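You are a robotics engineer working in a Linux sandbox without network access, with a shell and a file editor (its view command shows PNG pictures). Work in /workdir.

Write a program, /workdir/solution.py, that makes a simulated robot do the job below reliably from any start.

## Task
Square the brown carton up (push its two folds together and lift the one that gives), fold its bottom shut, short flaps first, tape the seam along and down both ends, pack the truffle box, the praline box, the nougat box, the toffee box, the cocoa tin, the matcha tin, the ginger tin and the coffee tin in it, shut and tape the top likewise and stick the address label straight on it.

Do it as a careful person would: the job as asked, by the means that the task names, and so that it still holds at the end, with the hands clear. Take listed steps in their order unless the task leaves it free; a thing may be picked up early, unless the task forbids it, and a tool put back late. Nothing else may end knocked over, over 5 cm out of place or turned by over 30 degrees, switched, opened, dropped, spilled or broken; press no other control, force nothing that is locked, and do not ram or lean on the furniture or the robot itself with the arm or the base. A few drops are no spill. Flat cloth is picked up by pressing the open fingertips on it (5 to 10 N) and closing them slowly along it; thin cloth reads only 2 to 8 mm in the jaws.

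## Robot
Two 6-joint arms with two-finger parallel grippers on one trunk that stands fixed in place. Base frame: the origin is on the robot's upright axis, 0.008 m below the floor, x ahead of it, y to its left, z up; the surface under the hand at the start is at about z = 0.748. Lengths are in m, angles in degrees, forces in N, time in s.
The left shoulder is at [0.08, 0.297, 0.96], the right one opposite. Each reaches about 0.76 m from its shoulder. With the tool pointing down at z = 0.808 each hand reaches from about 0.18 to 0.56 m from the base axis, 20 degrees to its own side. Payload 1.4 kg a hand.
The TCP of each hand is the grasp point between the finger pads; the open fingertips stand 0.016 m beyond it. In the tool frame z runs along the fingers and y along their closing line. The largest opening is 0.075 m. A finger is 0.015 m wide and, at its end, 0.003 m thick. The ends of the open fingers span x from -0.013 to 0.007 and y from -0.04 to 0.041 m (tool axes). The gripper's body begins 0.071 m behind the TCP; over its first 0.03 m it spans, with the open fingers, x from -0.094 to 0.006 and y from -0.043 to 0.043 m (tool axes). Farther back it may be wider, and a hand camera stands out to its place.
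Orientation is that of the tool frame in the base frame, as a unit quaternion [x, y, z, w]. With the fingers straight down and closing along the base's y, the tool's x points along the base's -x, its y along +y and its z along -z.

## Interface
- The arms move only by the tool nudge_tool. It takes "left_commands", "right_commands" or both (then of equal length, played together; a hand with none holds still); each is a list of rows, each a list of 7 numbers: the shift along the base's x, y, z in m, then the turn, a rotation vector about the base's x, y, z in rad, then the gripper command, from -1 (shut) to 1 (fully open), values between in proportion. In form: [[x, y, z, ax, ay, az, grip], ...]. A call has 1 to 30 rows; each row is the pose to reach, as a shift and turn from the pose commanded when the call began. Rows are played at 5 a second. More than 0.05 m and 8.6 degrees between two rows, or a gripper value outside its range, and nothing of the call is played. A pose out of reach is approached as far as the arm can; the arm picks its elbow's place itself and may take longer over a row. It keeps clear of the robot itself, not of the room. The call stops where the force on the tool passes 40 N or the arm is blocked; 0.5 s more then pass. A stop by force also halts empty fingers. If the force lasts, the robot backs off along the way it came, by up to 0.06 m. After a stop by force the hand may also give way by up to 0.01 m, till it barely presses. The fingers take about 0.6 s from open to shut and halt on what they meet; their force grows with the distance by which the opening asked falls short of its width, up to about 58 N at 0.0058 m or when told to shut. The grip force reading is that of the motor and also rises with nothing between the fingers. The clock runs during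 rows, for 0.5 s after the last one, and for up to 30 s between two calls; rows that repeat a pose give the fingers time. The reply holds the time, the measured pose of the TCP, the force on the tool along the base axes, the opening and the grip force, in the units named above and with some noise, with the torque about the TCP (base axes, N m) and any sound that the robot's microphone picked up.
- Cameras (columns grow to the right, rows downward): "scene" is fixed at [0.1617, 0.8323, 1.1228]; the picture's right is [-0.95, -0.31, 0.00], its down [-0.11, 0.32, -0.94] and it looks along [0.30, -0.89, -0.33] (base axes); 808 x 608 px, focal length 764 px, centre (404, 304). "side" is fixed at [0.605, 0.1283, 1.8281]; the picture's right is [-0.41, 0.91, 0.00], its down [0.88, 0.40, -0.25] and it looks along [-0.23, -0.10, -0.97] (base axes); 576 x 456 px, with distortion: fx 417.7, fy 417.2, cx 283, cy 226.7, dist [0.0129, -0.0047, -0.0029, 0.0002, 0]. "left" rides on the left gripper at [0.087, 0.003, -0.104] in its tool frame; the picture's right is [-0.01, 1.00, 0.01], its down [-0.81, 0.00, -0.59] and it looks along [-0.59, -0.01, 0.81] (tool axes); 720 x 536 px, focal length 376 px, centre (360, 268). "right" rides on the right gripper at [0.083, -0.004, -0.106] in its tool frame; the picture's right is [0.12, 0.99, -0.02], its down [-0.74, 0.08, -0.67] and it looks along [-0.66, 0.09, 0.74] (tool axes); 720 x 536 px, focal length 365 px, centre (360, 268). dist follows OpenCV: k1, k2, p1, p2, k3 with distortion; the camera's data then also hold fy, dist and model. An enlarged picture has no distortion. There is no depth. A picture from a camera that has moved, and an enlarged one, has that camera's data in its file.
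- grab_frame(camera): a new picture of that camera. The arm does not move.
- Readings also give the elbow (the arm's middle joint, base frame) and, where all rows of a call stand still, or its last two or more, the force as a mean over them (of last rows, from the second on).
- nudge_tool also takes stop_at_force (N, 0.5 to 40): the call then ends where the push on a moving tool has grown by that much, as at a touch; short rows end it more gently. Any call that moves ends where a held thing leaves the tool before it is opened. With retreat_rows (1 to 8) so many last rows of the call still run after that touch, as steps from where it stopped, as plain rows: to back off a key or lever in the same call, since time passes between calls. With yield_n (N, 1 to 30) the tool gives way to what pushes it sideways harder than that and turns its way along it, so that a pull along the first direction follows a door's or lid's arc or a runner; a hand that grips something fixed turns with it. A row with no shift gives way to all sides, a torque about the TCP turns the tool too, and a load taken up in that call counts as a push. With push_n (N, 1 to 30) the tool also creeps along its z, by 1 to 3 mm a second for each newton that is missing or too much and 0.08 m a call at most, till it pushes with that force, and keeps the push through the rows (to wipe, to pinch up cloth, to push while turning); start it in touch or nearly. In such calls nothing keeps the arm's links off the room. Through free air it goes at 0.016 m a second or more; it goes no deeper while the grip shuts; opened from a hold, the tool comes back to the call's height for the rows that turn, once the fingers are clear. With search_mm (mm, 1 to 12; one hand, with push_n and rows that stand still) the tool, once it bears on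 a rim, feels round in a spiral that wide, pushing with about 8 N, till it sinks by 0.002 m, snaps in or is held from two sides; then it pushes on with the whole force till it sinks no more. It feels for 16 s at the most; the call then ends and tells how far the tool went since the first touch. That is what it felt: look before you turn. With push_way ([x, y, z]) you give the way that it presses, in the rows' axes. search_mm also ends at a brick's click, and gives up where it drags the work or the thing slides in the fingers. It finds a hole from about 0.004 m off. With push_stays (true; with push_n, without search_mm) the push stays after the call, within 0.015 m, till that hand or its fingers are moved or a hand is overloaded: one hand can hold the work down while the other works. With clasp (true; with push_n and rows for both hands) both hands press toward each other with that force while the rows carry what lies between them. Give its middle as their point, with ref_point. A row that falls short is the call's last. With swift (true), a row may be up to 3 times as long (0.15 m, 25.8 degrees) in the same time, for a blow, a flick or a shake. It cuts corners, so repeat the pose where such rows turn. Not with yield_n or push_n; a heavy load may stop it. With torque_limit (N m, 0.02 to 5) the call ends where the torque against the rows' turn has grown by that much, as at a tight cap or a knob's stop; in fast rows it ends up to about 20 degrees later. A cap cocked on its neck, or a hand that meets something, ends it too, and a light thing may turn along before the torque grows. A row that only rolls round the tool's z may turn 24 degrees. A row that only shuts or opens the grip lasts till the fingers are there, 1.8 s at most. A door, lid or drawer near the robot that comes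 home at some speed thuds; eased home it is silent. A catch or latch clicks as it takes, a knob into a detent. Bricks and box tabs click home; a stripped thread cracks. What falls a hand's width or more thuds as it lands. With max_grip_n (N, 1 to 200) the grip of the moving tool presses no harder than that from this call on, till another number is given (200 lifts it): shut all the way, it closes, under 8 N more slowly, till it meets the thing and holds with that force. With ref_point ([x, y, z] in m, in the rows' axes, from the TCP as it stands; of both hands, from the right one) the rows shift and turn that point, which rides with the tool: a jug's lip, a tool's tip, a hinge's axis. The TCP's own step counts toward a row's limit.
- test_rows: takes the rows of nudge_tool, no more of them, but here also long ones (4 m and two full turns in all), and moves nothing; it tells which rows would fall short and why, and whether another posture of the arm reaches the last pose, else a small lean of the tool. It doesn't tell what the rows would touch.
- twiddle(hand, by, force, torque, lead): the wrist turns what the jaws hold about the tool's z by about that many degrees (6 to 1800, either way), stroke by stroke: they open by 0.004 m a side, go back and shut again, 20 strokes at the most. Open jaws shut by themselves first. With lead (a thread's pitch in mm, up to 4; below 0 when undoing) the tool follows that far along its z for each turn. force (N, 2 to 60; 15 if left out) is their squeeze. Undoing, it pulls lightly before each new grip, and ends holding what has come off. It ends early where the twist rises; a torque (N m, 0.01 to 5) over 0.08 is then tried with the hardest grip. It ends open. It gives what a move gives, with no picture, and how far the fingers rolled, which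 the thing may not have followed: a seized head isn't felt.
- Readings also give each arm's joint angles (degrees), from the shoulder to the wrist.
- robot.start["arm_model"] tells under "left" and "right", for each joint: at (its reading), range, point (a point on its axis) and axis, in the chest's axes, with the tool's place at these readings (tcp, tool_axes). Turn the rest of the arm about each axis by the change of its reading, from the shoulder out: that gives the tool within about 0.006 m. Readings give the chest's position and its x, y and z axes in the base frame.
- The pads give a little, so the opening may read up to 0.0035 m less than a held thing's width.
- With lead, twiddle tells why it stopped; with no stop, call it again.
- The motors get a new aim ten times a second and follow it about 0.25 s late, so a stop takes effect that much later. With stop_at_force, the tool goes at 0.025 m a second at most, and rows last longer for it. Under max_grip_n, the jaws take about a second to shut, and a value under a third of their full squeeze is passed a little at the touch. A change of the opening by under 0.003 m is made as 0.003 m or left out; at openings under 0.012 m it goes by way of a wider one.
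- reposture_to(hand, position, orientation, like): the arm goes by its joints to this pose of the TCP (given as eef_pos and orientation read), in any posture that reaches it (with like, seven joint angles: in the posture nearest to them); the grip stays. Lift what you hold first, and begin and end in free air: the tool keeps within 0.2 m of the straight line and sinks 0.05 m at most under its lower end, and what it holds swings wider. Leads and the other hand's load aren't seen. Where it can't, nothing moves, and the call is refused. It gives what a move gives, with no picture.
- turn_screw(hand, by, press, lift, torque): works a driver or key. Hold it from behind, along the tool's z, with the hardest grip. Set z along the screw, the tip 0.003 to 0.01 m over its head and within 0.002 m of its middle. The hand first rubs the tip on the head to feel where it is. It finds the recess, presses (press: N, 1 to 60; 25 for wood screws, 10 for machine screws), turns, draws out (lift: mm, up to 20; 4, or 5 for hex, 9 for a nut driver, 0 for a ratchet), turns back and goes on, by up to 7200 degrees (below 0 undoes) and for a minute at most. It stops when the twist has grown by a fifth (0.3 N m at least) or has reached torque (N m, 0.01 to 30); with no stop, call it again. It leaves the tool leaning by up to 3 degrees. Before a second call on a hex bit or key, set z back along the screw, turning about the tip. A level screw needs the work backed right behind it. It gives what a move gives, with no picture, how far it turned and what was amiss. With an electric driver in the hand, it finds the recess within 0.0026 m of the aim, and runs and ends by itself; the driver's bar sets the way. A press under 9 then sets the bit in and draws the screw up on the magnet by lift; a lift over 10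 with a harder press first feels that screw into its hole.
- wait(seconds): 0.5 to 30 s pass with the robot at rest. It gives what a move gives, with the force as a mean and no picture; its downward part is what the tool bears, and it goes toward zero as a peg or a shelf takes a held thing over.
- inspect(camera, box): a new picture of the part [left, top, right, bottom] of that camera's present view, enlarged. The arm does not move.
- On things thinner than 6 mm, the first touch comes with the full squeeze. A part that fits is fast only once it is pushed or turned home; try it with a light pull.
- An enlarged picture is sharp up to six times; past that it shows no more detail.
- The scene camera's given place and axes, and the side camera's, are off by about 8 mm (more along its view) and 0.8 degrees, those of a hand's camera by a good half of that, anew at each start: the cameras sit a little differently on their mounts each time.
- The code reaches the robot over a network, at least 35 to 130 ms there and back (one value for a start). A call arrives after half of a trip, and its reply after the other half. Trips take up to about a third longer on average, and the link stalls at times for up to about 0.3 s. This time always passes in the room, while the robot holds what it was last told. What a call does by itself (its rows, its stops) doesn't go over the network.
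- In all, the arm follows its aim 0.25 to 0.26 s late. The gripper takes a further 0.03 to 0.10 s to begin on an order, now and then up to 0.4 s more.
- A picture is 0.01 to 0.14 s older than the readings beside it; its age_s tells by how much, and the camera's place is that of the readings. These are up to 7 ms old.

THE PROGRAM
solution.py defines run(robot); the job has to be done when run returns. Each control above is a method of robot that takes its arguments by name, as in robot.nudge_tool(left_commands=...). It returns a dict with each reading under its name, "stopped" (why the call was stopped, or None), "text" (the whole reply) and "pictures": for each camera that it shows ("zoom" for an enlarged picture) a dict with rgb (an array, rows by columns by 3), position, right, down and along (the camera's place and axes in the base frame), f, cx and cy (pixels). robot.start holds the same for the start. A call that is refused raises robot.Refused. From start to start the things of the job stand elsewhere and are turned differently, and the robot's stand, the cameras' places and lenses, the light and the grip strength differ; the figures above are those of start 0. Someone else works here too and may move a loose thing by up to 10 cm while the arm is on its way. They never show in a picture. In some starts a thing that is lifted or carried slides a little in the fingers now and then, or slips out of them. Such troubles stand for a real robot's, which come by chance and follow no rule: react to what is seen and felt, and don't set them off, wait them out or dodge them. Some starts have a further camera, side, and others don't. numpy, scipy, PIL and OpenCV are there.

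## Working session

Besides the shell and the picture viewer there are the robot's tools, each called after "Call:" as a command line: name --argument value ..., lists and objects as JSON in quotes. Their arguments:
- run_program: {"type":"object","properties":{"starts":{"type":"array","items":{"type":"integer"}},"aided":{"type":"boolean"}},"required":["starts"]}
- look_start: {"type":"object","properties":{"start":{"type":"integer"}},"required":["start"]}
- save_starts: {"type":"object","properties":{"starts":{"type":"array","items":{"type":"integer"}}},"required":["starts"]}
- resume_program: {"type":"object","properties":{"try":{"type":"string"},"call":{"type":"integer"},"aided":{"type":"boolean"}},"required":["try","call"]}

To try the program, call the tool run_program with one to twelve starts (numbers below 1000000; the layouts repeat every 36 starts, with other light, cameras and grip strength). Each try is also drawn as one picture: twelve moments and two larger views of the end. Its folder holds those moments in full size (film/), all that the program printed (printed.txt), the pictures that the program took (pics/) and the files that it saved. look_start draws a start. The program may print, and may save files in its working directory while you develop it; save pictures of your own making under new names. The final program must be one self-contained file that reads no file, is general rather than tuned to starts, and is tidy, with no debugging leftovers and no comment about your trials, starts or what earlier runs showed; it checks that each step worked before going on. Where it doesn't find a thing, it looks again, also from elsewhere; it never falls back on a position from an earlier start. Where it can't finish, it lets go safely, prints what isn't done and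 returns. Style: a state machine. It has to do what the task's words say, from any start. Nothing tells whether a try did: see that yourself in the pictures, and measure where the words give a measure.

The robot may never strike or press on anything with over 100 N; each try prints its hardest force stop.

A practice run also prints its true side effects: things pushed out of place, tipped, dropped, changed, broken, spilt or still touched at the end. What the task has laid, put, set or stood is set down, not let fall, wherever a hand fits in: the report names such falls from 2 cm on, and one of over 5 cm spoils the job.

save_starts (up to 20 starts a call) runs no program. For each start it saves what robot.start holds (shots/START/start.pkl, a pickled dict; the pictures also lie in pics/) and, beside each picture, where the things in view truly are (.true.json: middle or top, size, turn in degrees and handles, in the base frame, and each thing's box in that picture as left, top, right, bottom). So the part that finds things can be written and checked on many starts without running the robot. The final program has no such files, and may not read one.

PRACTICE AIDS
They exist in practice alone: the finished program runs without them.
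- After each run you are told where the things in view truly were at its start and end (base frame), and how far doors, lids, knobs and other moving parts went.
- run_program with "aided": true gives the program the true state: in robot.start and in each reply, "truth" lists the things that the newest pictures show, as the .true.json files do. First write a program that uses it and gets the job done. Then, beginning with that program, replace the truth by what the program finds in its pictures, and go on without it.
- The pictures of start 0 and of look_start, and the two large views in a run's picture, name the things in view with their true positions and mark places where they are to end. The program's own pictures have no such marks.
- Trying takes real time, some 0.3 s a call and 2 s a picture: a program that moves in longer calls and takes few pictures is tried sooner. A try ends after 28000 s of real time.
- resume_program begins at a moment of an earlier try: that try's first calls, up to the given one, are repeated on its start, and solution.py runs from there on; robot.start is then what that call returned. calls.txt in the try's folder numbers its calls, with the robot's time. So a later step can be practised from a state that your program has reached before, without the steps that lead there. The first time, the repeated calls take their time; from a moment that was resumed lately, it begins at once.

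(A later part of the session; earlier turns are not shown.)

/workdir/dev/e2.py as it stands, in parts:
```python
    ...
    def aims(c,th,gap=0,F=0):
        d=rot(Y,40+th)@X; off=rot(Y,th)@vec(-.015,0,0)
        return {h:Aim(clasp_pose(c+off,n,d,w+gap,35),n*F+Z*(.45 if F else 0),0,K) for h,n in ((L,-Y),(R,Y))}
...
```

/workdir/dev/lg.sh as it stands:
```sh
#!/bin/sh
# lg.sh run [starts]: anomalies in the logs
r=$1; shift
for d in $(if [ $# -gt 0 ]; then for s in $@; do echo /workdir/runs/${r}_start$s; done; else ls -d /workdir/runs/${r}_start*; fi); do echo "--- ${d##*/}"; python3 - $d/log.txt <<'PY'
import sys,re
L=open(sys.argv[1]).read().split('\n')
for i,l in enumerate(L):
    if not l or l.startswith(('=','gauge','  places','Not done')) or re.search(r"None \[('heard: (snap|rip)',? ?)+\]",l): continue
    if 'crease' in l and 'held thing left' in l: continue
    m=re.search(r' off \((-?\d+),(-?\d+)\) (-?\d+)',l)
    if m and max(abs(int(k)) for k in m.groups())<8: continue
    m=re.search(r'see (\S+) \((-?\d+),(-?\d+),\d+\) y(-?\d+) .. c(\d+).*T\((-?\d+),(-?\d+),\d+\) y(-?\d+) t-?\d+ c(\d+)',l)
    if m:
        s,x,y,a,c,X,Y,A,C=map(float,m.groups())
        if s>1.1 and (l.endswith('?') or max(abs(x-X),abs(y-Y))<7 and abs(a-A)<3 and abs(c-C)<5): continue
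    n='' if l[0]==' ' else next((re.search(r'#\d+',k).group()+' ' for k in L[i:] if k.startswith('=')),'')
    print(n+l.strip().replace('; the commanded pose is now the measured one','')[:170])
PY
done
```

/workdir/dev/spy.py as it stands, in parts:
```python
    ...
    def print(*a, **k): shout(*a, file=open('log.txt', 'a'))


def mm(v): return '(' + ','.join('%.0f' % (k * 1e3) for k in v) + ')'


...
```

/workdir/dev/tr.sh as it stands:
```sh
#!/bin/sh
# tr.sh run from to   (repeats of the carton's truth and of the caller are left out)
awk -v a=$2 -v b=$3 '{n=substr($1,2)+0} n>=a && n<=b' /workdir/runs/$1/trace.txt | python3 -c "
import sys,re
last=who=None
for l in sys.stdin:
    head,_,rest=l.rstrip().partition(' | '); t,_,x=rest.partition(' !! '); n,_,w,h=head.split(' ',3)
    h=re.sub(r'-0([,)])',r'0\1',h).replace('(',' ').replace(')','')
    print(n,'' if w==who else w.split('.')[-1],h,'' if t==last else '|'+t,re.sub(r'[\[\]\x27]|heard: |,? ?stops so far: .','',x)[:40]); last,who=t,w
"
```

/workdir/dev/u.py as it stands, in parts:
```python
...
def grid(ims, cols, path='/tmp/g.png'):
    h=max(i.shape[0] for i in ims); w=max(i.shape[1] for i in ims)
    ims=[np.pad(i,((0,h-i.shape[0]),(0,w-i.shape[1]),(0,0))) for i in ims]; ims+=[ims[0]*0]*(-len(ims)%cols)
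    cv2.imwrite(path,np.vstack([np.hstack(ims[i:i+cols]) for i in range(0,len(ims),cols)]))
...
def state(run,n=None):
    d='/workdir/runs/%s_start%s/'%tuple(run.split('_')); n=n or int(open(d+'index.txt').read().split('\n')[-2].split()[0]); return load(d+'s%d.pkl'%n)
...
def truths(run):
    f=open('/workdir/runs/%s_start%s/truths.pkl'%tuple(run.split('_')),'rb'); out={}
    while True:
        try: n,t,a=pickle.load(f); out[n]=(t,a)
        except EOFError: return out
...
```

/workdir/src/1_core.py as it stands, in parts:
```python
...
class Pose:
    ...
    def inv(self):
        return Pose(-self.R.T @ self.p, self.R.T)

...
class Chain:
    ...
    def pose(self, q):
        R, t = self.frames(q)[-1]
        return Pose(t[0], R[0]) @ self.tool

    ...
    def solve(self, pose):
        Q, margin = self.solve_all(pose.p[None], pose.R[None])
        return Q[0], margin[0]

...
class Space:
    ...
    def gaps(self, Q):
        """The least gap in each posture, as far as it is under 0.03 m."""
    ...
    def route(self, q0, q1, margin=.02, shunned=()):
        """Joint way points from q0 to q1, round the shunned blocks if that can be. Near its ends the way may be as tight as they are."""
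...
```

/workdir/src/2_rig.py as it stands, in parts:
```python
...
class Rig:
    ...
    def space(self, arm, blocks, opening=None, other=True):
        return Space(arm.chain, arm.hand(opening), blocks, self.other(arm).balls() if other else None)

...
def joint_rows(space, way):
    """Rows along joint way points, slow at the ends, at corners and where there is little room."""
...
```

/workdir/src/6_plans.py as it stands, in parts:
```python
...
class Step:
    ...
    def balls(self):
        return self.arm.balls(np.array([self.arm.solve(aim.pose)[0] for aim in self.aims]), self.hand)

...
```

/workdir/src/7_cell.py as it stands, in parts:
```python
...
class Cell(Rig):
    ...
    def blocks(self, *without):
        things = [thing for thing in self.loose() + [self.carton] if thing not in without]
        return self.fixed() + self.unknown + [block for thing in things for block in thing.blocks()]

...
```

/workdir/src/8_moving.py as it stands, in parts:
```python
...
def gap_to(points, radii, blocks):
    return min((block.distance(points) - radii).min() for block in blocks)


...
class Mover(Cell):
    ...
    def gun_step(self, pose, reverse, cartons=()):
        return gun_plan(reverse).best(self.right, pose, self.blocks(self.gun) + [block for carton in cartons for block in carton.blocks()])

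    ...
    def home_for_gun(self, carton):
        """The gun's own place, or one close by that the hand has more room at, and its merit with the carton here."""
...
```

View /tmp/g.png

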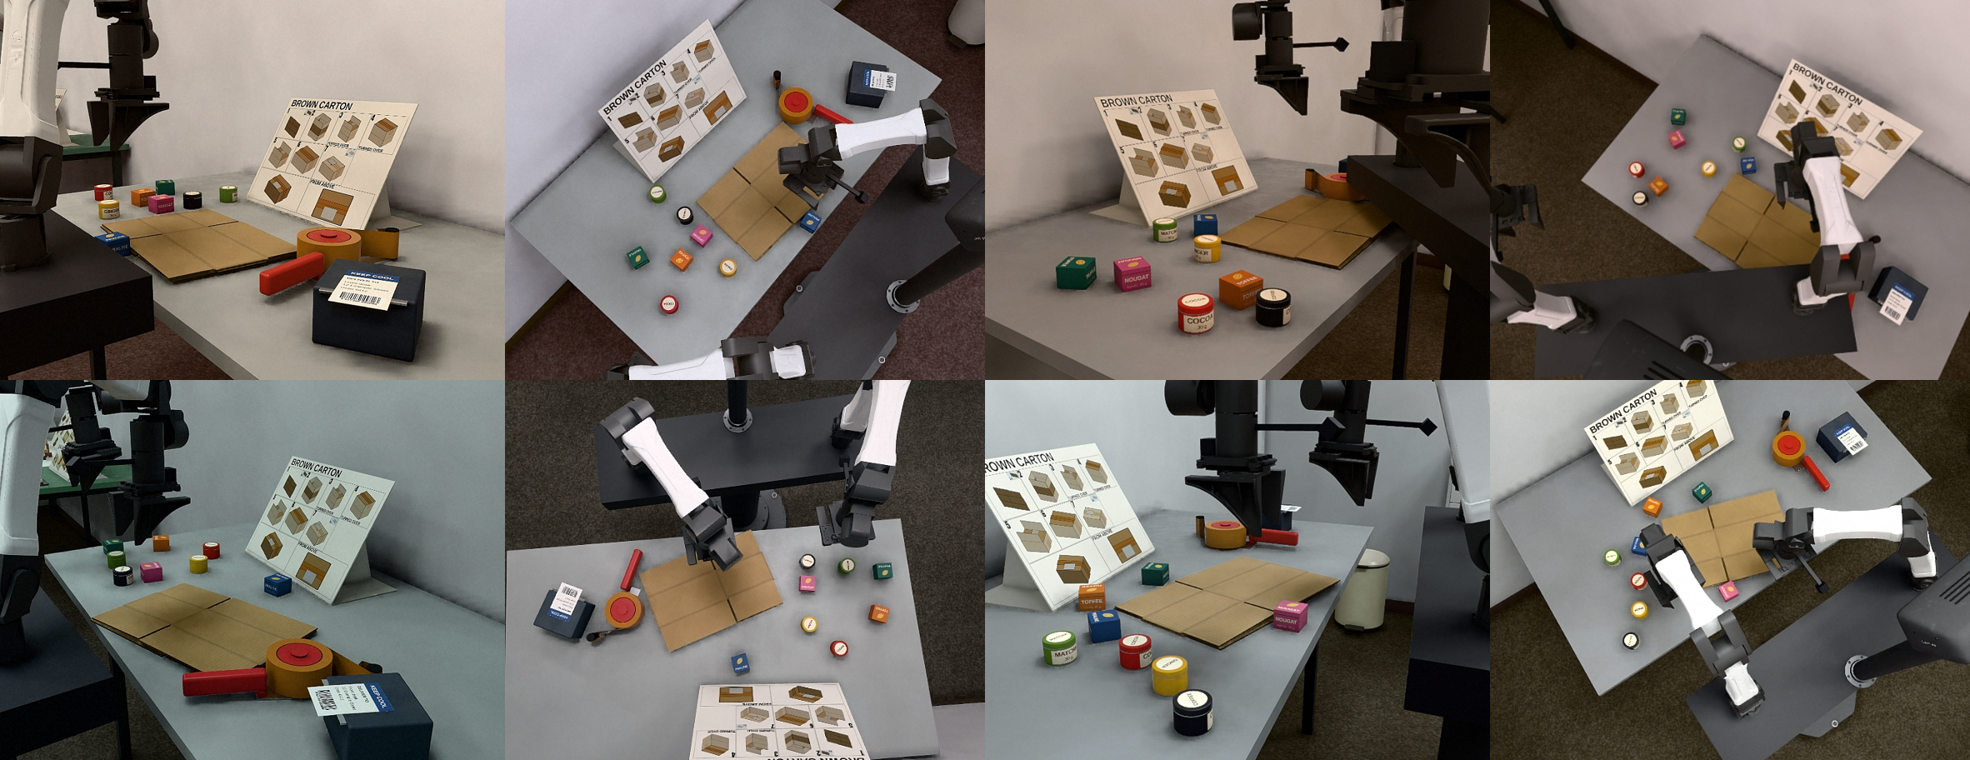

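```bash
cd /workdir; dev/lg.sh 114 25 | grep -v "bare 0\|slip\| see " | cut -c1-200 | head -8;  dev/lg.sh 114 24 18 20 22 | grep -v "bare 0\|slip\| see " | cut -c1-160 | uniq -f1 | head -50; dev/tr.sh 114_start19 934 952 | cut -c1-200; dev/tr.sh 114_start21 914 921 | cut -c1-200
```

```text
--- 114_start25
#43 prepare: the hands do not reach the folds
#60 prepare: the hands do not reach the folds
#77 prepare: the hands do not reach the folds
#94 prepare: the hands do not reach the folds
#111 prepare: the hands do not reach the folds
#128 prepare: the hands do not reach the folds
--- 114_start24
not found card
#232 fold: the fingertips miss the front flap
#400 gather: the hand cannot get at the praline box
#434 MOVED cocoa tin by (-10,-2,0)
#434 gather: the hand cannot get at the praline box
#630 pack: the hand cannot get at the praline box
--- 114_start18
!! 93 pinch.nip None ['stopped in row 6 (right hand): the held thing left the tool; the commanded pose is now the']
!! 402 pinch.nip None ['stopped in row 6 (right hand): the held thing left the tool; the commanded pose is now the']
#418 pack: the praline box was not where it had been
!! 629 lift.back_off stopped in row 6 (left hand): the held thing left the tool ['stopped in row 6 (left hand): the held thing left the tool; the commanded pose
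#647 MOVED ginger tin by (-3,18,-0)
!! 985 put_down.travel stopped in row 24 (right hand): the arm was blocked ['stopped in row 24 (right hand): the arm was blocked; the commanded pose is now the 
#985 return_gun: an arm was stopped on its way: stopped in row 24 (right hand): the arm was blocked
The carton is packed, taped and labelled.
--- 114_start20
#49 prepare: the praline box is not in the jaws
#66 MOVED praline box by (48,19,0)
!! 89 put_down.travel stopped in row 16 (right hand): the held thing left the tool ['stopped in row 16 (right hand): the held thing left the tool; the commanded
#89 prepare: an arm was stopped on its way: stopped in row 16 (right hand): the held thing left the tool
#114 prepare: the tape gun was not where it had been
!! 739 enter.travel stopped in row 10 (left hand): the held thing left the tool ['heard: thud', 'stopped in row 10 (left hand): the held thing left the tool; th
#739 pack: an arm was stopped on its way: stopped in row 10 (left hand): the held thing left the tool
#757 MOVED matcha tin by (33,-144,2)
#759 pack: the matcha tin has shifted
#967 tape: the tape gun slid in the jaws
!! 976 put_down.settle stopped in row 2 (right hand): the held thing left the tool ['stopped in row 2 (right hand): the held thing left the tool; the commanded 
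#995 tape: the tape gun was not where it had been
The carton is packed, taped and labelled.
--- 114_start22
not found coffee tin
#160 stand: the coffee tin was not where it had been
#177 MOVED toffee box by (7,9,-0)
#503 pack: the truffle box was not where it had been
The carton is packed, taped and labelled.
#935 travel r 390,-603,74 e 0,4,2 F -4,3,0 w44 | | 
#936 settle r 390,-607,72 e 0,-1,0 F -1,2,0 w44 |  
#938 grasp r 395,-611,14 e 2,-5,2 F 0,0,1 w44 |  
#939 settle r 392,-606,10 e -1,-1,-2 F 0,-1,1 w44 |  
#940 jaws r 392,-606,10 e -2,0,-2 F 0,1,1 w22 |  
#941 back_off r 389,-604,58 e -1,5,-8 F 0,1,-5 w22 |  
#942 travel r 383,-293,79 e 22,-24,22 F -1,-5,12 w22 |  
#943 settle r 382,-291,77 e 21,-23,20 F -10,-7,24 w22 |  
#944  r 379,-290,72 e 19,-22,15 F -11,-10,31 w22 |  
#945  r 379,-290,72 e 18,-21,15 F -9,-10,29 w22 |  
#946  r 379,-289,72 e 18,-21,15 F -11,-10,28 w22 |  
#947 lower r 378,-294,63 e 0,0,0 F 1,2,-3 w22  stopped in row 2 (right hand): the force
#949  r 375,-299,64 e 0,0,0 F -2,1,2 w22  stopped in row 10 (right hand): the forc
#951 release r 376,-296,64 e 1,3,0 F 1,1,1 w45 |  
#952 back_off r 373,-296,130 e -2,2,-4 F -2,0,-1 w45 |  
#914 travel r 502,-355,122 e 1,1,2 F -2,0,2 w75 | | 
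#916 travel r 502,-341,74 e 0,0,1 F -1,0,2 w36 |  
#917 take_label r 533,-355,76 e 0,0,2 F -2,1,0 w36 |  
#918 settle r 533,-355,73 e 0,0,0 F -1,1,1 w36 |  
#919 nip r 541,-357,87 e 0,0,0 F -1,0,0 w0  stopped in row 10 (right hand): the forc
#921 take_label r 498,-339,153 e 1,0,0 F 2,0,-1 w0 |  
```

```bash
cd /workdir; cat dev/dry.py; cat src/4_things.py
```

```text
"""Dry run: ideal robot, beliefs are true."""
from u import *
import u, traceback
class Fake:
    class Refused(Exception): pass
    def __init__(s,n):
        s.start=dict(start_of(n)); s.t=0
        s.P={h:Pose(s.start[h+'_eef_pos'],Rotation.from_quat(s.start[h+'_orientation']).as_matrix()) for h in ('left','right')}; s.w={h:.075 for h in s.P}
    def nudge_tool(s,**k):
        r=dict(stopped=None,text='heard: rip')
        for h in s.P:
            if h+'_commands' in k:
                c=k[h+'_commands'][-1]; n=len(k[h+'_commands'])
                s.P[h]=Pose(s.P[h].p+c[:3],expm(c[3:6])@s.P[h].R); s.w[h]=(c[6]+1)/2*.075
            r.update({h+'_eef_pos':s.P[h].p,h+'_orientation':Rotation.from_matrix(s.P[h].R).as_quat(),h+'_ft_force':np.zeros(3),h+'_gripper_width':max(s.w[h],s.job.want.get(h,0)),h+'_gripper_force':0})
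        s.t+=n*.2+.7
        return r
STIFFNESS[:]=1e6
Label.refine=lambda s,v,g: setattr(s,"pose",g) or True
class Dry(Job):
    def __init__(s,n,lay):
        s.want={}; f=Fake(n); f.job=s; super().__init__(f); s.lay=lay; s.out=[]
    def calibrate(s):
        L=s.lay; s.table=Table.__new__(Table); s.table.pose=flat(*L['table']); s.table.z=L['carton'][2]
        s.carton=Carton(corner=2).placed(L['carton'][:3],L['carton'][3],True)
    def find(s,t,views): t.pose=flat((*s.lay[t.name.replace('tape ','').replace('label ','')][0][:2],s.table.z),s.lay[t.name.replace('tape ','').replace('label ','')][1]); return True
    def relocate(s,t,arm,g): t.pose=g; s.want.clear(); s.out.append('D'); return True
    def bare_spots(s): return 0
    def review_goods(s): list(s.tour(s.left,np.mean([g.pose.p for g in s.goods],0)))
    def look(s,arm=None):
        s.robot.t+=2; v=View.__new__(View); v.doubt=0; v.given=v.pose=Pose(); return v
    def fit_carton(s,views,guess,*a): return (1.3 if guess is s.carton else .5),guess,{v:Pose() for v in views}
    def confirm(s,t,arm):
        if t is not s.feeder and s.state!='return_gun' or t is s.gun and norm(t.pose.p-s.gun_home.p)>.01: s.want[arm.name]=.046 if isinstance(t,Good) else .02
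        return Pose()
    def nudge_gun(s):
        s.gun.refine=lambda *a: True; s.out.append('N'); super().nudge_gun(); s.want.clear()
    def release(s,arm,o): s.want.pop(arm.name,0); super().release(arm,o)
    def approach(s,*steps,**k):
        s.low=min([s.low]+[st.merit for st in steps]); super().approach(*steps,**k)
    def shift_good(s,g,*a): s.out.append('g'); super().shift_good(g,*a)
    def turn_gun(s,*a): super().turn_gun(*a); s.out.append('GUN%d(%.2f,%.2f,%.0f)'%(s.gun_turned,*s.gun.pose.p[:2],s.gun.pose.yaw))
    def slide(s,g): super().slide(g); s.out.append('S(%.2f,%.2f,%.0f)'%(*g.foot[:2],g.pose.yaw))
    def see_roller(s): return Z
    def carry_toward(s,*t): super().carry_toward(*t); s.out.append('C(%.2f,%.2f,%.0f)'%(*s.carton.pose.p[:2],s.carton.pose.yaw))
def dry(n,lay,tb=False):
    j=Dry(n%100,lay); t0=time.time(); last=None
    try:
        while j.state:
            if j.state!=last: j.low=1; t1=time.time(); last=j.state; k=0
            j.state=getattr(j,j.state)(); k+=1
            check(k<25,'loop')
            if j.state!=last: j.out.append('%s:%.1f'%(last,j.low)+('/%.0fs'%(time.time()-t1) if time.time()-t1>3 else ''))
        r='ok'
    except Trouble as e:
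        r='FAIL %s: %s @%s'%(j.state,e,[f.name for f in traceback.extract_tb(e.__traceback__)][2:-1])
    print(n,r,'cpu %.0f sim %.0f'%(time.time()-t0,j.robot.t),' '.join(j.out),flush=True)
    return j
LAY=pickle.load(open('/workdir/dev/layouts.pkl','rb'))
if __name__=='__main__':
    for n in map(int,sys.argv[1:]) if sys.argv[1:] else LAY: dry(n,LAY[n])


# ---------------------------------------------------------------- the things on the table

class Table:
    """The table top, with its frame at the near left corner."""
    WIDTH = 1.275

    def __init__(self, views, height):
        dark, w = votes(views, DARK, height), self.WIDTH
        edges = [np.vstack([line((-d, 0), (-d, -w)), line((0, d), (.25, d)), line((0, -w - d), (.25, -w - d))]) for d in (.01, -.01)]
        place, yaw, self.score = seek([(dark, edges[0], 1), (dark, edges[1], -1)], range(-15, 16))
        self.z, self.pose = height, flat(place + Z * height, yaw)

    def inside(self, points):
        """How far points lie within the edges."""
        x, y, _ = np.moveaxis(self.pose.inv() @ points, -1, 0)
        return np.minimum(x, np.minimum(-y, y + self.WIDTH))

    def blocks(self, sunk=0):
        return [Block(self.pose @ Pose((.4, -self.WIDTH / 2, -.1 - sunk)), (.41, self.WIDTH / 2 + .01, .1))]


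class Thing:
    """Something that stands upright, with its frame at its foot."""
    SURE, TURN = .65, 4

    def __init__(self, name):
        self.name, self.pose, self.upset = name, None, False

    def find(self, views, height, allowed):
        """Seek it all over the allowed part of the table."""
        place, yaw, score = seek(self.probes(lambda colour, z: votes(views, colour, height + z)), self.YAWS, allowed)
        return score > self.SURE and self.refine(views, flat(place + Z * height, yaw))

    def refine(self, views, guess):
        """Measure it near a guess. Tells how well the pictures bear it out: 0 if it is not there."""
        fit = Fit(lambda x: self.solids(flat(x[:3], x[3])), [*guess.p, guess.yaw], (.01, .01, .0015, self.TURN), views, step=6)
        there = fit.share > .33 and fit.count > 12
        if there:
            self.pose = flat(fit.x[:3], fit.x[3])
        return fit.share * there

    def balls(self, pose):
        return np.column_stack([pose @ self.BALLS[:, :3], self.BALLS[:, 3]])


class Good(Thing):
    """A box or tin to be packed. If it has fallen on its side, its lid faces along x."""
    HEIGHT, WEIGHT, WIDTHS, BALANCE, BALLS = .0365, .4, (.03, .068), vec(0, 0, .018), np.array([(0, 0, .018, .028)])
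    OUTLINE, ON_SIDE, TURN, SURE = oblong(-.023, .023, -.023, .023), Pose((-HEIGHT / 2, 0, .0232), rot(Y, 90)), 15, .5

    def __init__(self, name, colour, lying=False):
        super().__init__(name)
        self.colour, self.packed, self.lying = colour, False, lying

    @property
    def square(self):
        return self.lying or isinstance(self, Box)

    def body(self, pose):
        return pose @ self.ON_SIDE if self.lying else pose

    def probes(self, votes_at):
        top = votes_at(self.colour, self.HEIGHT - .004)
        return [(votes_at(self.colour, .015), filled(self.OUTLINE * .7), .7), (top, border(self.OUTLINE * .8), .5),
                (top, border(self.OUTLINE * 1.35), -.5), (top, disc(0, 0, .05), -.3)]

    def find(self, views, height, allowed):
        """One that may have been upset is also sought lying."""
        self.lying = False
        best = super().find(views, height, allowed)
        if self.upset:
            place, turn, score = seek(Good.probes(self, lambda colour, z: votes(views, colour, height + z)), Box.YAWS, allowed)
            for lying, yaw in [(False, turn)] + [(True, turn + more) for more in (0, 45, 90, 135)] if score > .4 else ():
                trial = type(self)(self.name, self.colour, lying)
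                merit = trial.refine(views, flat(place + Z * height, yaw)) - .06 * lying
                if merit > best:
                    best, self.pose, self.lying = merit, trial.pose, lying
            if self.lying and self.printed(views, -1) > self.printed(views, 1):
                self.pose = self.pose @ flat((0, 0, 0), 180)
        return best

    def printed(self, views, end):
        """Above 0 if an end of the lying good is seen to bear print, as its lid does; below 0 if it is seen to be plain."""
        points, normal = self.body(self.pose) @ np.insert(filled(disc(0, 0, .013)), 2, self.HEIGHT * (end > 0), 1), self.pose.R[:, 0] * end
        seen = [view for view in views if unit(view.pose.p - points[0]) @ normal > .4 and view.shows(points, view.project(points)).all()]
        return sum(np.clip(view.colours(view.project(points)).std(0).max() / .08, 0, 2) - 1 for view in seen)


class Box(Good):
    YAWS = range(0, 90, 10)

    def solids(self, pose):
        return [Solid(self.body(pose), self.OUTLINE, 0, .036, self.colour)]

    def blocks(self):
        return [Block(self.body(self.pose) @ Pose(Z * .018), (.023, .023, .018))]


class Tin(Good):
    YAWS, SURE = (0,), .65

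    def probes(self, votes_at):
        lid, body = votes_at(CREAM, self.HEIGHT), votes_at(self.colour, self.HEIGHT - .007)
        return [(lid, filled(disc(0, 0, .012)), .6), (lid, disc(0, 0, .028), -.4), (body, disc(0, 0, .021), .7),
                (votes_at(self.colour, .012), disc(0, 0, .01), .3), (body, disc(0, 0, .045), -.7)]

    def solids(self, pose):
        body = Solid(self.body(pose), disc(0, 0, .0233), 0, .037, self.colour)
        return [body] if self.lying else [body, Solid(pose, disc(0, 0, .018, 16), .037, .0372, CREAM)]

    def blocks(self):
        return [Block(self.body(self.pose) @ flat(Z * .0185, yaw), (.0215, .0125, .0185)) for yaw in (0, 60, 120)]


def all_goods():
    return [Box('truffle box', Colour((148, 188), (.33, 2))), Box('praline box', Colour((200, 235), (.4, 2))),
            Box('nougat box', Colour((315, 357), (.3, .8))), Box('toffee box', Colour((16, 37), (.6, 2))),
            Tin('cocoa tin', RED), Tin('matcha tin', Colour((62, 105), (.38, 2))),
            Tin('ginger tin', Colour((32, 54), (.55, 2))), Tin('coffee tin', Colour(light=(-1, .36)))]


class Gun(Thing):
    """The tape gun, lying on its side: x runs from the handle to the nose."""
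    YAWS, WIDTHS = range(-180, 180, 5), (.012, .03)
    ROLLER, ROLLER_RADIUS, BALANCE, WEIGHT = vec(.1422, -.052, .03), .0115, vec(.015, 0, .029), 4.4
    HANDLE, ROLL, HUB = oblong(-.153, -.024, -.0272, -.0078), disc(.036, .0095, .0537, 28), disc(.036, .0095, .0373, 24)
    BALLS = np.array([(*p, .029, .028) for p in disc(.038, .009, .028, 8)]
                     + [(.1422, -.052, z, .0115) for z in (.012, .029, .044)]
                     + [(x, y, z, r) for x, y, r in ((.122, -.036, .012), (.1, -.04, .014)) for z in (.014, .041)]
                     + [(x, -.0175, .027, .014) for x in np.linspace(-.141, -.03, 6)])

    def probes(self, votes_at):
        red, amber, handle = votes_at(RED, .052), votes_at(AMBER, .045), votes_at(RED, .03)
        return [(red, filled(disc(.036, .0095, .03)), .5), (amber, disc(.036, .0095, .047), .5),
                (handle, line((-.145, -.0175), (-.03, -.0175)), .7)]

    def solids(self, pose):
        return [Solid(pose, self.ROLL, .003, .052, AMBER), Solid(pose, self.HUB, .052, .0525, RED),
                Solid(pose, self.HANDLE, .0125, .043, RED), Solid(pose, oblong(.08, .154, -.064, -.02), 0, .056)]

    def blocks(self):
        return [Block(self.pose @ flat((.036, .0095, .027), yaw), (.05, .029, .027)) for yaw in (0, 60, 120)] + [
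            Block(self.pose @ Pose((.118, -.04, .027)), (.036, .024, .027)),
            Block(self.pose @ Pose((-.085, -.0175, .022)), (.069, .011, .022))]


class Feeder(Thing):
    """The label feeder. Its frame lies under the middle of the label, x away from the label's free end."""
    YAWS, HEIGHT = range(-180, 180, 5), .075

    def probes(self, votes_at):
        white, navy = votes_at(WHITE, self.HEIGHT), votes_at(NAVY, self.HEIGHT - .005)
        rim = [line((0, .047), (.075, .047)), line((.075, .047), (.075, -.047)), line((.075, -.047), (0, -.047))]
        return [(white, filled(oblong(-.045, .025, -.028, .028)), .6), (white, border(oblong(-.06, .04, -.042, .042)), -.4),
                (navy, np.vstack(rim), .6)]

    def solids(self, pose):
        return Label('').solids(pose + Z * self.HEIGHT) + [Solid(pose, oblong(-.025, .092, -.06, .06), 0, self.HEIGHT - .002, DARK)]

    def blocks(self):
        return [Block(self.pose @ Pose((.033, 0, .037)), (.059, .06, .037))]


class Label(Thing):
    """The address label. Its balls are the room that it takes as it hangs from the jaws."""
    WEIGHT, WIDTHS, BALANCE, TURN = 0, (-1, .005), vec(0, 0, 0), 8
    BALLS = np.array([(x, y, z, .014) for x, z in ((0, -.005), (.035, -.02)) for y in (-.02, .02)])

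    def solids(self, pose):
        return [Solid(pose, oblong(-.05, .031, -.0325, .0325), 0, .0003, WHITE)]


class Card(Thing):
    """The instruction card that leans behind the work, with its frame in the middle of its lower edge."""
    YAWS, SURE = range(-40, 41, 2), .5

    def probes(self, votes_at):
        cream = votes_at(CREAM, 0)
        ends = [line((.01, side * .235), (.01, side * .26)) for side in (1, -1)]
        return [(cream, filled(oblong(.01, .04, -.21, .21)), 1), (cream, line((-.012, -.22), (-.012, .22)), -.5),
                (cream, np.vstack(ends), -.3)]

    def solids(self, pose):
        return [Solid(pose @ Pose(R=rot(Y, -60)), oblong(0, .3, -.21, .21), 0, .001, CREAM)]

    def blocks(self):
        return [Block(self.pose @ Pose(R=rot(Y, -60)) @ Pose((.15, 0, -.08)), (.155, .215, .082))]
```

```bash
cd /workdir; tail -22 runs/114_start19/index.txt | head -6; ls runs/114_start19/ runs/114_start19/film | tr '\n' ' ' | cut -c1-900; ls runs/114_start19/pics | tail -60 | tr '\n' ' '; dev/tr.sh 114_start18 977 1003 | cut -c1-150; sed -n 150,200p dev/u.py | cut -c1-200
```

```text
862 1358.80 0.4087 0.0763
911 1451.20 0.4055 0.0717
934 1480.20 0.4256 0.1184
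953 1511.90 0.4257 0.1185
953 1511.90 0.4257 0.1185
956 1519.00 0.4212 0.1285
runs/114_start19/: calls.txt film film.png fits.pkl index.txt log.txt pics printed.txt s1001.pkl s1013.pkl s1016.pkl s1028.pkl s1031.pkl s1032.pkl s124.pkl s142.pkl s159.pkl s181.pkl s203.pkl s220.pkl s239.pkl s260.pkl s280.pkl s342.pkl s348.pkl s361.pkl s375.pkl s385.pkl s400.pkl s415.pkl s419.pkl s43.pkl s436.pkl s464.pkl s492.pkl s522.pkl s550.pkl s57.pkl s574.pkl s597.pkl s621.pkl s645.pkl s649.pkl s664.pkl s685.pkl s707.pkl s724.pkl s741.pkl s755.pkl s774.pkl s79.pkl s794.pkl s83.pkl s856.pkl s862.pkl s911.pkl s934.pkl s953.pkl s956.pkl s96.pkl s968.pkl s971.pkl s983.pkl s986.pkl s998.pkl solution.py trace.txt truths.pkl v  runs/114_start19/film: 00_0s.png 01_222s.png 02_657s.png 03_922s.png 04_1139s.png 05_1224s.png 06_1363s.png 07_1464s.png 08_1545s.png 09_1569s.png 10_1606s.png 11_1622s.png 
842_right.json 842_right.png 846_left.json 846_left.png 847_scene.json 847_scene.png 849_left.json 849_left.png 850_scene.json 850_scene.png 896_left.json 896_left.png 897_right.json 897_right.png 898_scene.json 898_scene.png 900_right.json 900_right.png 902_left.json 902_left.png 903_right.json 903_right.png 904_scene.json 904_scene.png 906_right.json 906_right.png 948_left.json 948_left.png 949_right.json 949_right.png 950_scene.json 950_scene.png 952_left.json 952_left.png 953_right.json 953_right.png 954_scene.json 954_scene.png 959_left.json 959_left.png 960_right.json 960_right.png 961_scene.json 961_scene.png 971_left.json 971_left.png 972_right.json 972_right.png 973_scene.json 973_scene.png 976_right.json 976_right.png 992_right.json 992_right.png 997_left.json 997_left.png 998_right.json 998_right.png 999_scene.json 999_scene.png #978 travel r 217,-622,74 e 1,0,2 F 0,-2,1 w45 | | 
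#979 settle r 216,-623,72 e 0,-1,0 F 0,0,1 w45 |  
#981 grasp r 220,-627,14 e -1,-1,1 F -1,-1,0 w45 |  
#982 settle r 221,-625,12 e -1,0,-1 F -1,2,0 w45 |  
#983 jaws r 221,-626,12 e 0,0,-1 F -1,2,1 w22 |  
#984 back_off r 220,-622,61 e 3,4,-5 F 1,0,-5 w22 |  
#985 travel r 413,-537,157 e 0,0,0 F -2,0,-1 w22  stopped in row 24 (right hand): the arm 
#987 draw_back l 408,90,222 e 1,0,-5 F -1,0,0 w75 r 415,-539,159 e 2,-1,3 F -1,0,-4 w22 |  
#988  l 409,99,283 e 2,-1,-6 F -3,1,-2 w75 |  
#989  r 414,-537,211 e 1,0,-3 F -1,0,-5 w22 |  
#990 travel l 410,85,227 e 4,0,-7 F 3,0,2 w75 |  
#993 travel r 244,-653,77 e 22,-27,19 F 1,-2,0 w22 |  
#994 settle r 224,-625,62 e 2,1,4 F 1,-1,1 w22 |  
#995  r 223,-624,57 e 1,2,-1 F 1,-1,0 w22 |  
#996 lower r 220,-624,41 e -2,2,21 F -1,2,17 w22 |  
#997  r 220,-624,40 e -2,2,27 F -4,2,26 w22 |  
#998 release r 195,-595,-7 e -26,30,-19 F 0,0,-1 w45 |  
#999 back_off r 197,-596,61 e -25,30,-21 F 0,1,-2 w45 |  
#1000 travel r 218,-620,69 e -1,4,-3 F 0,0,-1 w45 |  
#1001 settle r 221,-626,72 e 1,-2,0 F 0,0,0 w45 |  
#1003 grasp r 221,-615,19 e 2,-5,7 F -2,0,0 w45 |  
        for m in re.finditer(r'#(\d+) bare (\d+)',open(f).read()):
            n=int(m[1]); job=state(run,n); yield run,n,int(m[2]),job,[v for v in job.views if v.arm]+[view(run,'%dr'%n)]
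def end_patch(job,views,side,px=1100):
    c=job.carton; y,z=np.meshgrid(np.arange(-.07,.07,1/px),np.arange(.005,-.07,-1/px)); P=c.pose@np.column_stack([np.full(y.size,side*(LONG/2+BOARD)),y.ravel(),z.ravel()])
    v=max(views,key=lambda v:unit(v.pose.p-P.mean(0))@c.pose.R[:,0]*side)
    return np.clip(v.colours(v.project(P).reshape(*y.shape,2))*170,0,255).astype(np.uint8)[:,:,::-1].copy()
def true_c(job,truth,guess):
    job.truth=truth; job.carton=guess; m,yaw,_,corner,f,_=job.true_carton(); return guess.changed(None,corner,**f).placed(vec(*m[:2],job.table.z),yaw,guess.lying)
def sightings(pat):
    """(run, n, views with fitted cameras, fitted carton, true folds) of each see"""
    import re
    for f in sorted(glob.glob('/workdir/runs/%s/log.txt'%pat)):
        run=f.split('/')[-2].replace('_start','_')
        for m in re.finditer(r'#(\d+) see (\S+) \((\S+),(\S+),\S+\) y(\S+) UP c(\d+) f(\S+) \| T.* t(\d+) c\d+ f([-\d/]+)',open(f).read()):
            yield run,int(m[1]),float(m[2]),[float(k) for k in m.groups()[2:6]],[float(k) for k in m[7].split('/')],[float(k) for k in m[9].split('/')]
def refit(run,n,pose,folds,F={}):
    if run not in F: F.clear(); F[run]=fits_of(run)
    names,guess,z,*_=[k for k in F[run] if k[0][-1]=='%ds'%n][0]
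    V=[view(run,k) for k in names]; V[-1].doubt=V[-1].doubt*len(V)
    g=guess.changed(None,pose[3],**dict(zip(guess.folds,folds))).placed(vec(pose[0]/1e3,pose[1]/1e3,z),pose[2])
    fit=cfit(V,g,z); x=fit.x
    for v in V: v.pose=fit.cameras[v]
    return V,g.changed(None,x[4],**dict(zip(g.folds,x[5:]))).placed(x[:3],x[3]),fit
def cropped(v,c,w=400):
    p=v.project(c.changed(right=0).points()); m=(p.max(0)+p.min(0))/2; r=max(p.max(0)-p.min(0))*.52
    return cv2.resize(cv2.getRectSubPix(np.ascontiguousarray(v.rgb[:,:,::-1]),(int(2*r),int(2*r)),tuple(map(float,m))),(w,w),interpolation=cv2.INTER_CUBIC)
def bend_calls(pat):
    for f in sorted(glob.glob('/workdir/runs/%s/trace.txt'%pat)):
        run=f.split('/')[-2].replace('_start','_'); last=0
        for l in open(f):
            l=l.split(); n=int(l[0][1:])
            if l[2].endswith('.bend'):
                if n>last+3 and os.path.exists(f[:-9]+'v/%ds.pkl'%(n-1)): yield run,n,l[3][0],l[4]
                last=n
def shoves(pat):
    import re
    out={}
    for f in sorted(glob.glob('/workdir/runs/%s/trace.txt'%pat)):
        run=f.split('/')[-2].replace('_start','_'); seq=[]
        for l in list(open(f))+['#0 0 x']:
            w=l.split()
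            if w[2].endswith('.bend'):
                m=re.search(r'T\((\S+),(\S+),(\S+)\) y(\S+) t\S+ c\S+ f([-\d/]+)',l)
                if m: seq.append((int(w[0][1:]),vec(*map(float,m.groups()[:4])),vec(*map(float,m[5].split('/'))),int(w[4].split(',')[-1][:-1])))
            elif seq and 'stand_back' not in w[2]:
                P=np.array([s[1] for s in seq]); F=np.array([s[2] for s in seq]); i=(F.max(0)-F[0]).argmax(); d=np.linalg.norm(np.diff(P[:,:2],axis=0),axis=1)
                if len(d):
                    k=d.argmax()
                    out.setdefault((('right','left','front','back')[i],bool(P[0,2]<90)),[]).append('%s#%d max%.0f end%.0f d%.0f/%.0f'%(run[4:],seq[0][0],F[:,i].max(),F[-1,i],norm(P[-1,:2]-P[0,:2]),P[-
                seq=[]
    for k in sorted(out): print(k,' | '.join(out[k]))
```

```bash
cd /workdir; dev/q <<'E'
from u import *
import os
ims=[cv2.imread(f) for f in ['/workdir/runs/114_start19/pics/%s.png'%k for k in ('972_right','973_scene','998_right','999_scene')]]
fs=sorted(glob.glob('/workdir/runs/114_start18/pics/*.png'),key=lambda f:int(f.split('/')[-1].split('_')[0]))
print([f.split('/')[-1] for f in fs[-12:]])
ims+=[cv2.imread(f) for f in fs if 'scene' in f][-1:]+[cv2.imread('/workdir/shots/19/pics/000_side.png')]
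grid([cv2.resize(i,(600,450)) for i in ims],3)
j=state('114_19',934)
print('home',j.gun_home.p,j.gun_home.yaw,'feeder',j.feeder.pose.p,j.feeder.pose.yaw)
p,m=j.home_for_gun(j.carton); print(p.p,p.yaw,m)
T=truths('114_19')
for n in (941,942,943,944,946,947): print(n,np.degrees(T[n][1][1][0]).round(), np.degrees(T[n][1][0][0]).round())
T=truths('114_18')
for n in (984,985,989,993,994,996,998): print(n,np.degrees(T[n][1][1][0]).round(), np.degrees(T[n][1][0][0]).round())
print(np.degrees(j.right.chain.limits))
E
```

```text
['1003_scene.png', '1007_left.png', '1008_right.png', '1009_scene.png', '1016_left.png', '1017_right.png', '1018_scene.png', '1021_right.png', '1032_left.png', '1033_scene.png', '1043_right.png', '1056_right.png']
home [ 0.42  -0.227  0.743] 12.720302640133498 feeder [ 0.428 -0.37   0.741] -0.8988650161239874
[ 0.412 -0.239  0.743] 12.720302640133498 0.5796089833961607
941 [-47.  48.  73.  63.  70. -98.] [ 21.  18.  79.  59.  72. -20.]
942 [  4.   6. 135.  15.  93.  -8.] [ 21.  18.  79.  59.  72. -20.]
943 [  4.   6. 135.  15.  93.  -8.] [ 21.  18.  79.  59.  72. -20.]
944 [  4.   6. 136.  14.  93.  -8.] [ 21.  18.  79.  59.  72. -20.]
946 [  4.   7. 135.  14.  92.  -8.] [ 21.  18.  79.  59.  72. -20.]
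947 [  4.   8. 136.  13.  94.  -9.] [ 21.  18.  79.  59.  72. -20.]
984 [-68.  26. 111.  38.  70. -72.] [20. 28. 72. 70. 61. -8.]
985 [-20.  13. 120.   8. 120. -22.] [20. 28. 72. 70. 61. -8.]
989 [-20.   8. 112.  21. 119. -22.] [ 18.  31.  53.  87.  60. -11.]
993 [-67.  25. 110.  31.  68. -71.] [20. 29. 70. 71. 61. -7.]
994 [-68.  26. 110.  38.  70. -72.] [20. 29. 70. 71. 61. -7.]
996 [-68.  28. 113.  33.  71. -72.] [20. 29. 70. 71. 61. -7.]
998 [-67.  35. 116.  31.  75. -72.] [20. 29. 70. 71. 61. -7.]
[[-148.  173.]
 [ -88.  118.]
 [   2.  175.]
 [ -88.   88.]
 [   2.  178.]
 [-118.  118.]]
```

View /tmp/g.png

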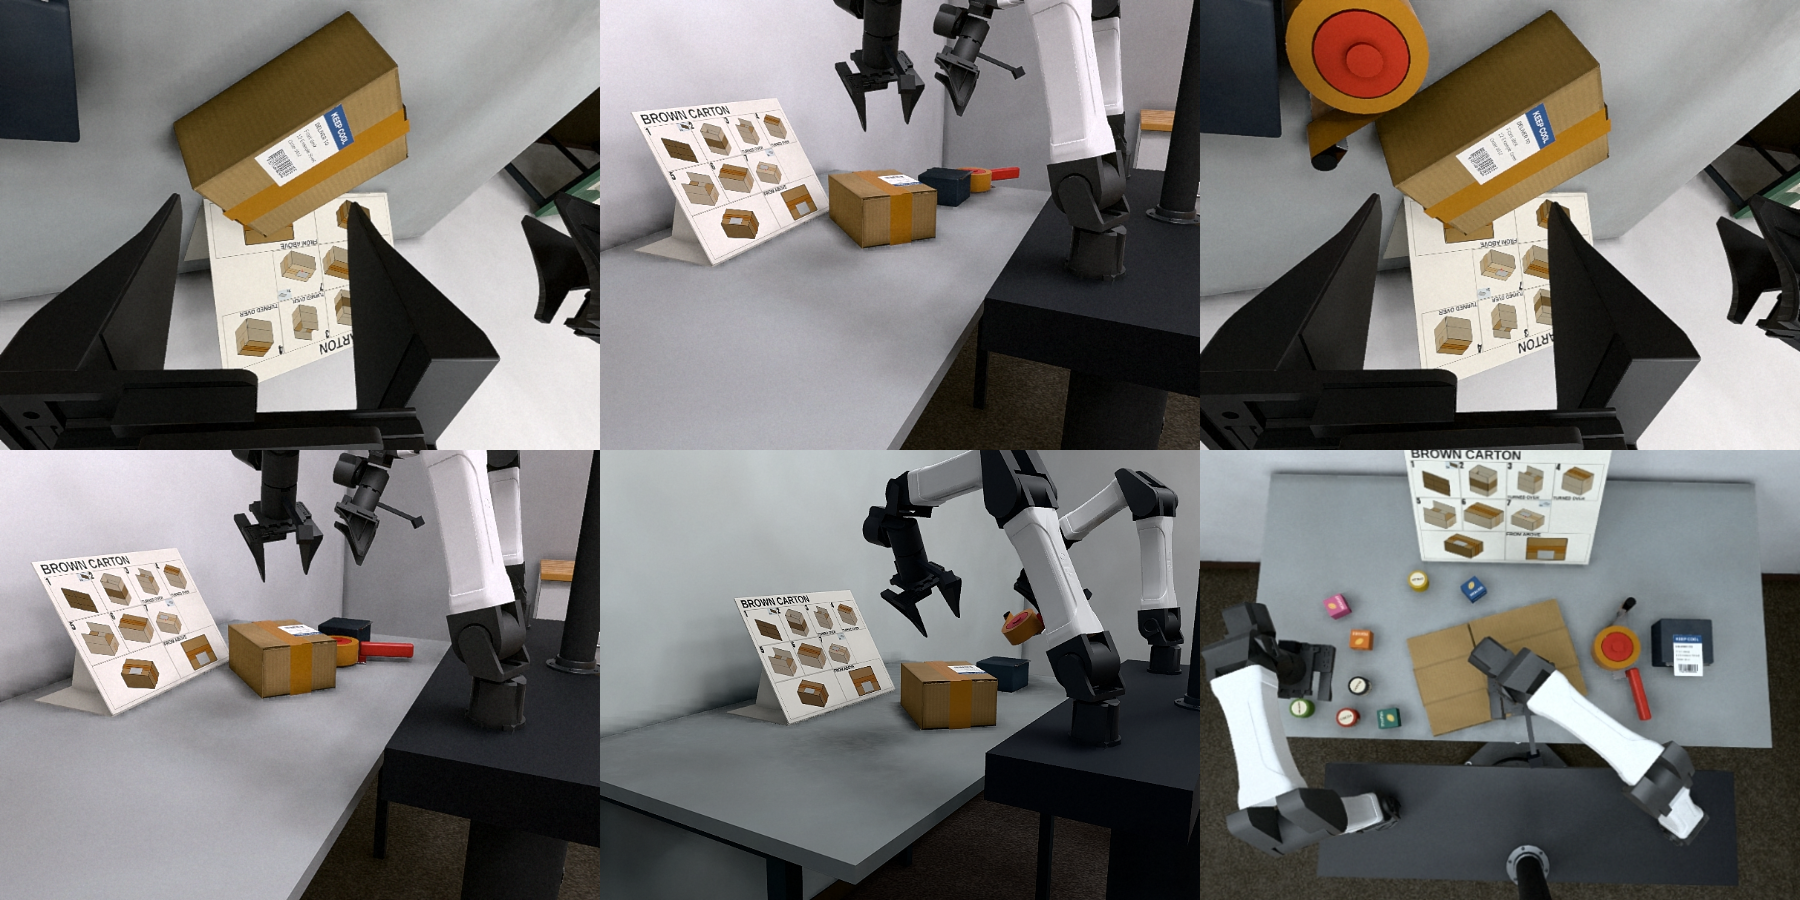

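```bash
cd /workdir; grep -n "def gun_grip" -A12 src/6_plans.py; grep -n "def gun_plan" -A8 src/6_plans.py; grep "^ *\(102[5-9]\|103[0-9]\)" runs/114_start18/calls.txt | cut -c1-220;  dev/q <<'E'
from u import *
import u
for run,n,k in (('114_19',934,941),('114_18',None,984)):
    S=[int(l.split()[0]) for l in open('/workdir/runs/%s_start%s/index.txt'%tuple(run.split('_')))]
    j=state(run,max(s for s in S if s<k)); T=truths(run); arm=j.right
    p,m=j.home_for_gun(j.carton); st=j.gun_step(j.gun.pose,False)
    print(run,'gun',j.gun.pose.p,j.gun.pose.yaw,'home',p.p,p.yaw,'feeder',j.feeder.pose.p,j.feeder.pose.yaw)
    arm.held,arm.grip=j.gun,j.gun.pose.inv()@st.aims[1].pose; arm.width=.022
    sp=j.space(arm,j.blocks()); q0=T[k][1][1][0]; q1=arm.solve(p@arm.grip+Z*.045)[0]
    way=sp.route(q0,q1); R=joint_rows(sp,way)
    for i,q in enumerate(R):
        g=arm.chain.pose(q)@arm.grip.inv(); b=j.gun.balls(g)
        if i%2: print(i+1,np.degrees(q).round(),mm(g.p-Z*j.table.z),'nose %.0f roll %.0f'%(np.degrees(np.arcsin(g.R[2,0])),np.degrees(np.arcsin(g.R[2,1]))),'gap %.0f feeder %.0f'%(sp.gaps(q[None])[0]*1e3,1e3*gap_to(b[:,:3],b[:,3],j.feeder.blocks())))
ims=[cv2.imread(f) for f in ['/workdir/runs/114_start18/pics/%s.png'%k for k in ('1032_left','1021_right')]]+[cv2.imread('/workdir/shots/18/pics/000_side.png')]
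grid([cv2.resize(i,(600,450)) for i in ims],3)
E
```

```text
238:def gun_grip(reverse):
239-    """The tool on the gun's handle; reversed, its camera is on the side of the roll."""
240-    return Pose((-.045 if reverse else -.065, -.0175, .026), frame(sin(20) * X - cos(20) * Z, X if reverse else -X))
241-
242-
243-@cache
244-def gun_plan(reverse):
245-    return Plan([(0, [Aim(gun_grip(reverse) + Z * .06), Aim(gun_grip(reverse))])], .045)
246-
247-
248-@cache
249-def nudging_plan(far):
250-    """In the gun's frame: the fingertips come down behind the roll and push it ahead."""
244:def gun_plan(reverse):
245-    return Plan([(0, [Aim(gun_grip(reverse) + Z * .06), Aim(gun_grip(reverse))])], .045)
246-
247-
248-@cache
249-def nudging_plan(far):
250-    """In the gun's frame: the fingertips come down behind the roll and push it ahead."""
251-    return Plan((1 + R[2, 2] + abs(R[0, 0]) / 4, [touch(vec(x, .016, z), R, X) for x, z in ((-.035, .08), (-.035, .03), (far - .018, .03))])
252-                for R in attitudes(15, 30) if R[0, 2] > .1 and abs(R[0, 0]) < .5)
114_19 gun [ 0.413 -0.551  0.744] 50.6375636787133 home [ 0.412 -0.239  0.743] 12.720302640133498 feeder [ 0.428 -0.37   0.741] -0.8988650161239874
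2 [-43.  45.  73.  58.  72. -91.] (442,-553,67) nose -2 roll -4 gap 27 feeder 33
4 [-41.  42.  75.  55.  74. -86.] (463,-549,83) nose -3 roll -7 gap 28 feeder 35
6 [-37.  38.  79.  52.  76. -79.] (479,-530,97) nose -4 roll -9 gap 22 feeder 29
8 [-33.  33.  83.  48.  78. -73.] (493,-508,110) nose -3 roll -12 gap 25 feeder 31
10 [-28.  29.  90.  44.  80. -64.] (500,-470,113) nose -3 roll -12 gap 27 feeder 32
12 [-22.  23.  98.  38.  82. -54.] (504,-426,116) nose -1 roll -12 gap 30 feeder 36
14 [-19.  20. 103.  35.  83. -48.] (503,-401,117) nose -0 roll -12 gap 30 feeder 38
16 [-14.  16. 109.  31.  85. -39.] (499,-365,117) nose 2 roll -11 gap 30 feeder 40
18 [-10.  13. 114.  28.  86. -34.] (491,-342,112) nose 3 roll -10 gap 30 feeder 37
20 [ -5.   9. 123.  24.  88. -24.] (466,-302,94) nose 3 roll -8 gap 22 feeder 26
22 [ -0.   6. 130.  20.  89. -16.] (443,-275,80) nose 3 roll -5 gap 17 feeder 21
24 [  3.   7. 134.  17.  89. -11.] (427,-256,63) nose 2 roll -3 gap 15 feeder 21
26 [  5.   8. 137.  15.  87.  -7.] (412,-239,45) nose 0 roll 0 gap 13 feeder 33
114_18 gun [ 0.271 -0.602  0.742] 2.5766993062819505 home [ 0.453 -0.325  0.742] 5.741667451002436 feeder [ 0.46  -0.467  0.741] -0.7492330336708147
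2 [-63.  24. 110.  36.  72. -68.] (305,-602,63) nose 1 roll -3 gap 30 feeder 58
4 [-56.  22. 109.  32.  74. -62.] (353,-599,84) nose 2 roll -7 gap 23 feeder 30
6 [-52.  21. 109.  30.  74. -59.] (378,-593,97) nose 4 roll -10 gap 23 feeder 29
8 [-48.  20. 109.  29.  76. -55.] (401,-578,102) nose 4 roll -10 gap 21 feeder 26
10 [-41.  19. 111.  26.  77. -48.] (434,-540,104) nose 5 roll -10 gap 23 feeder 28
12 [-35.  18. 113.  24.  79. -42.] (458,-505,106) nose 6 roll -9 gap 26 feeder 31
14 [-31.  17. 114.  23.  80. -37.] (470,-479,103) nose 7 roll -8 gap 24 feeder 29
16 [-24.  17. 117.  21.  82. -31.] (481,-433,94) nose 7 roll -6 gap 17 feeder 22
18 [-19.  16. 119.  19.  83. -25.] (485,-399,88) nose 6 roll -5 gap 15 feeder 19
20 [-16.  16. 120.  18.  84. -22.] (483,-374,79) nose 5 roll -3 gap 12 feeder 17
22 [-12.  17. 123.  18.  84. -18.] (469,-346,61) nose 3 roll -1 gap 17 feeder 23
24 [ -9.  17. 126.  17.  85. -14.] (454,-325,45) nose 0 roll -0 gap 9 feeder 40
```

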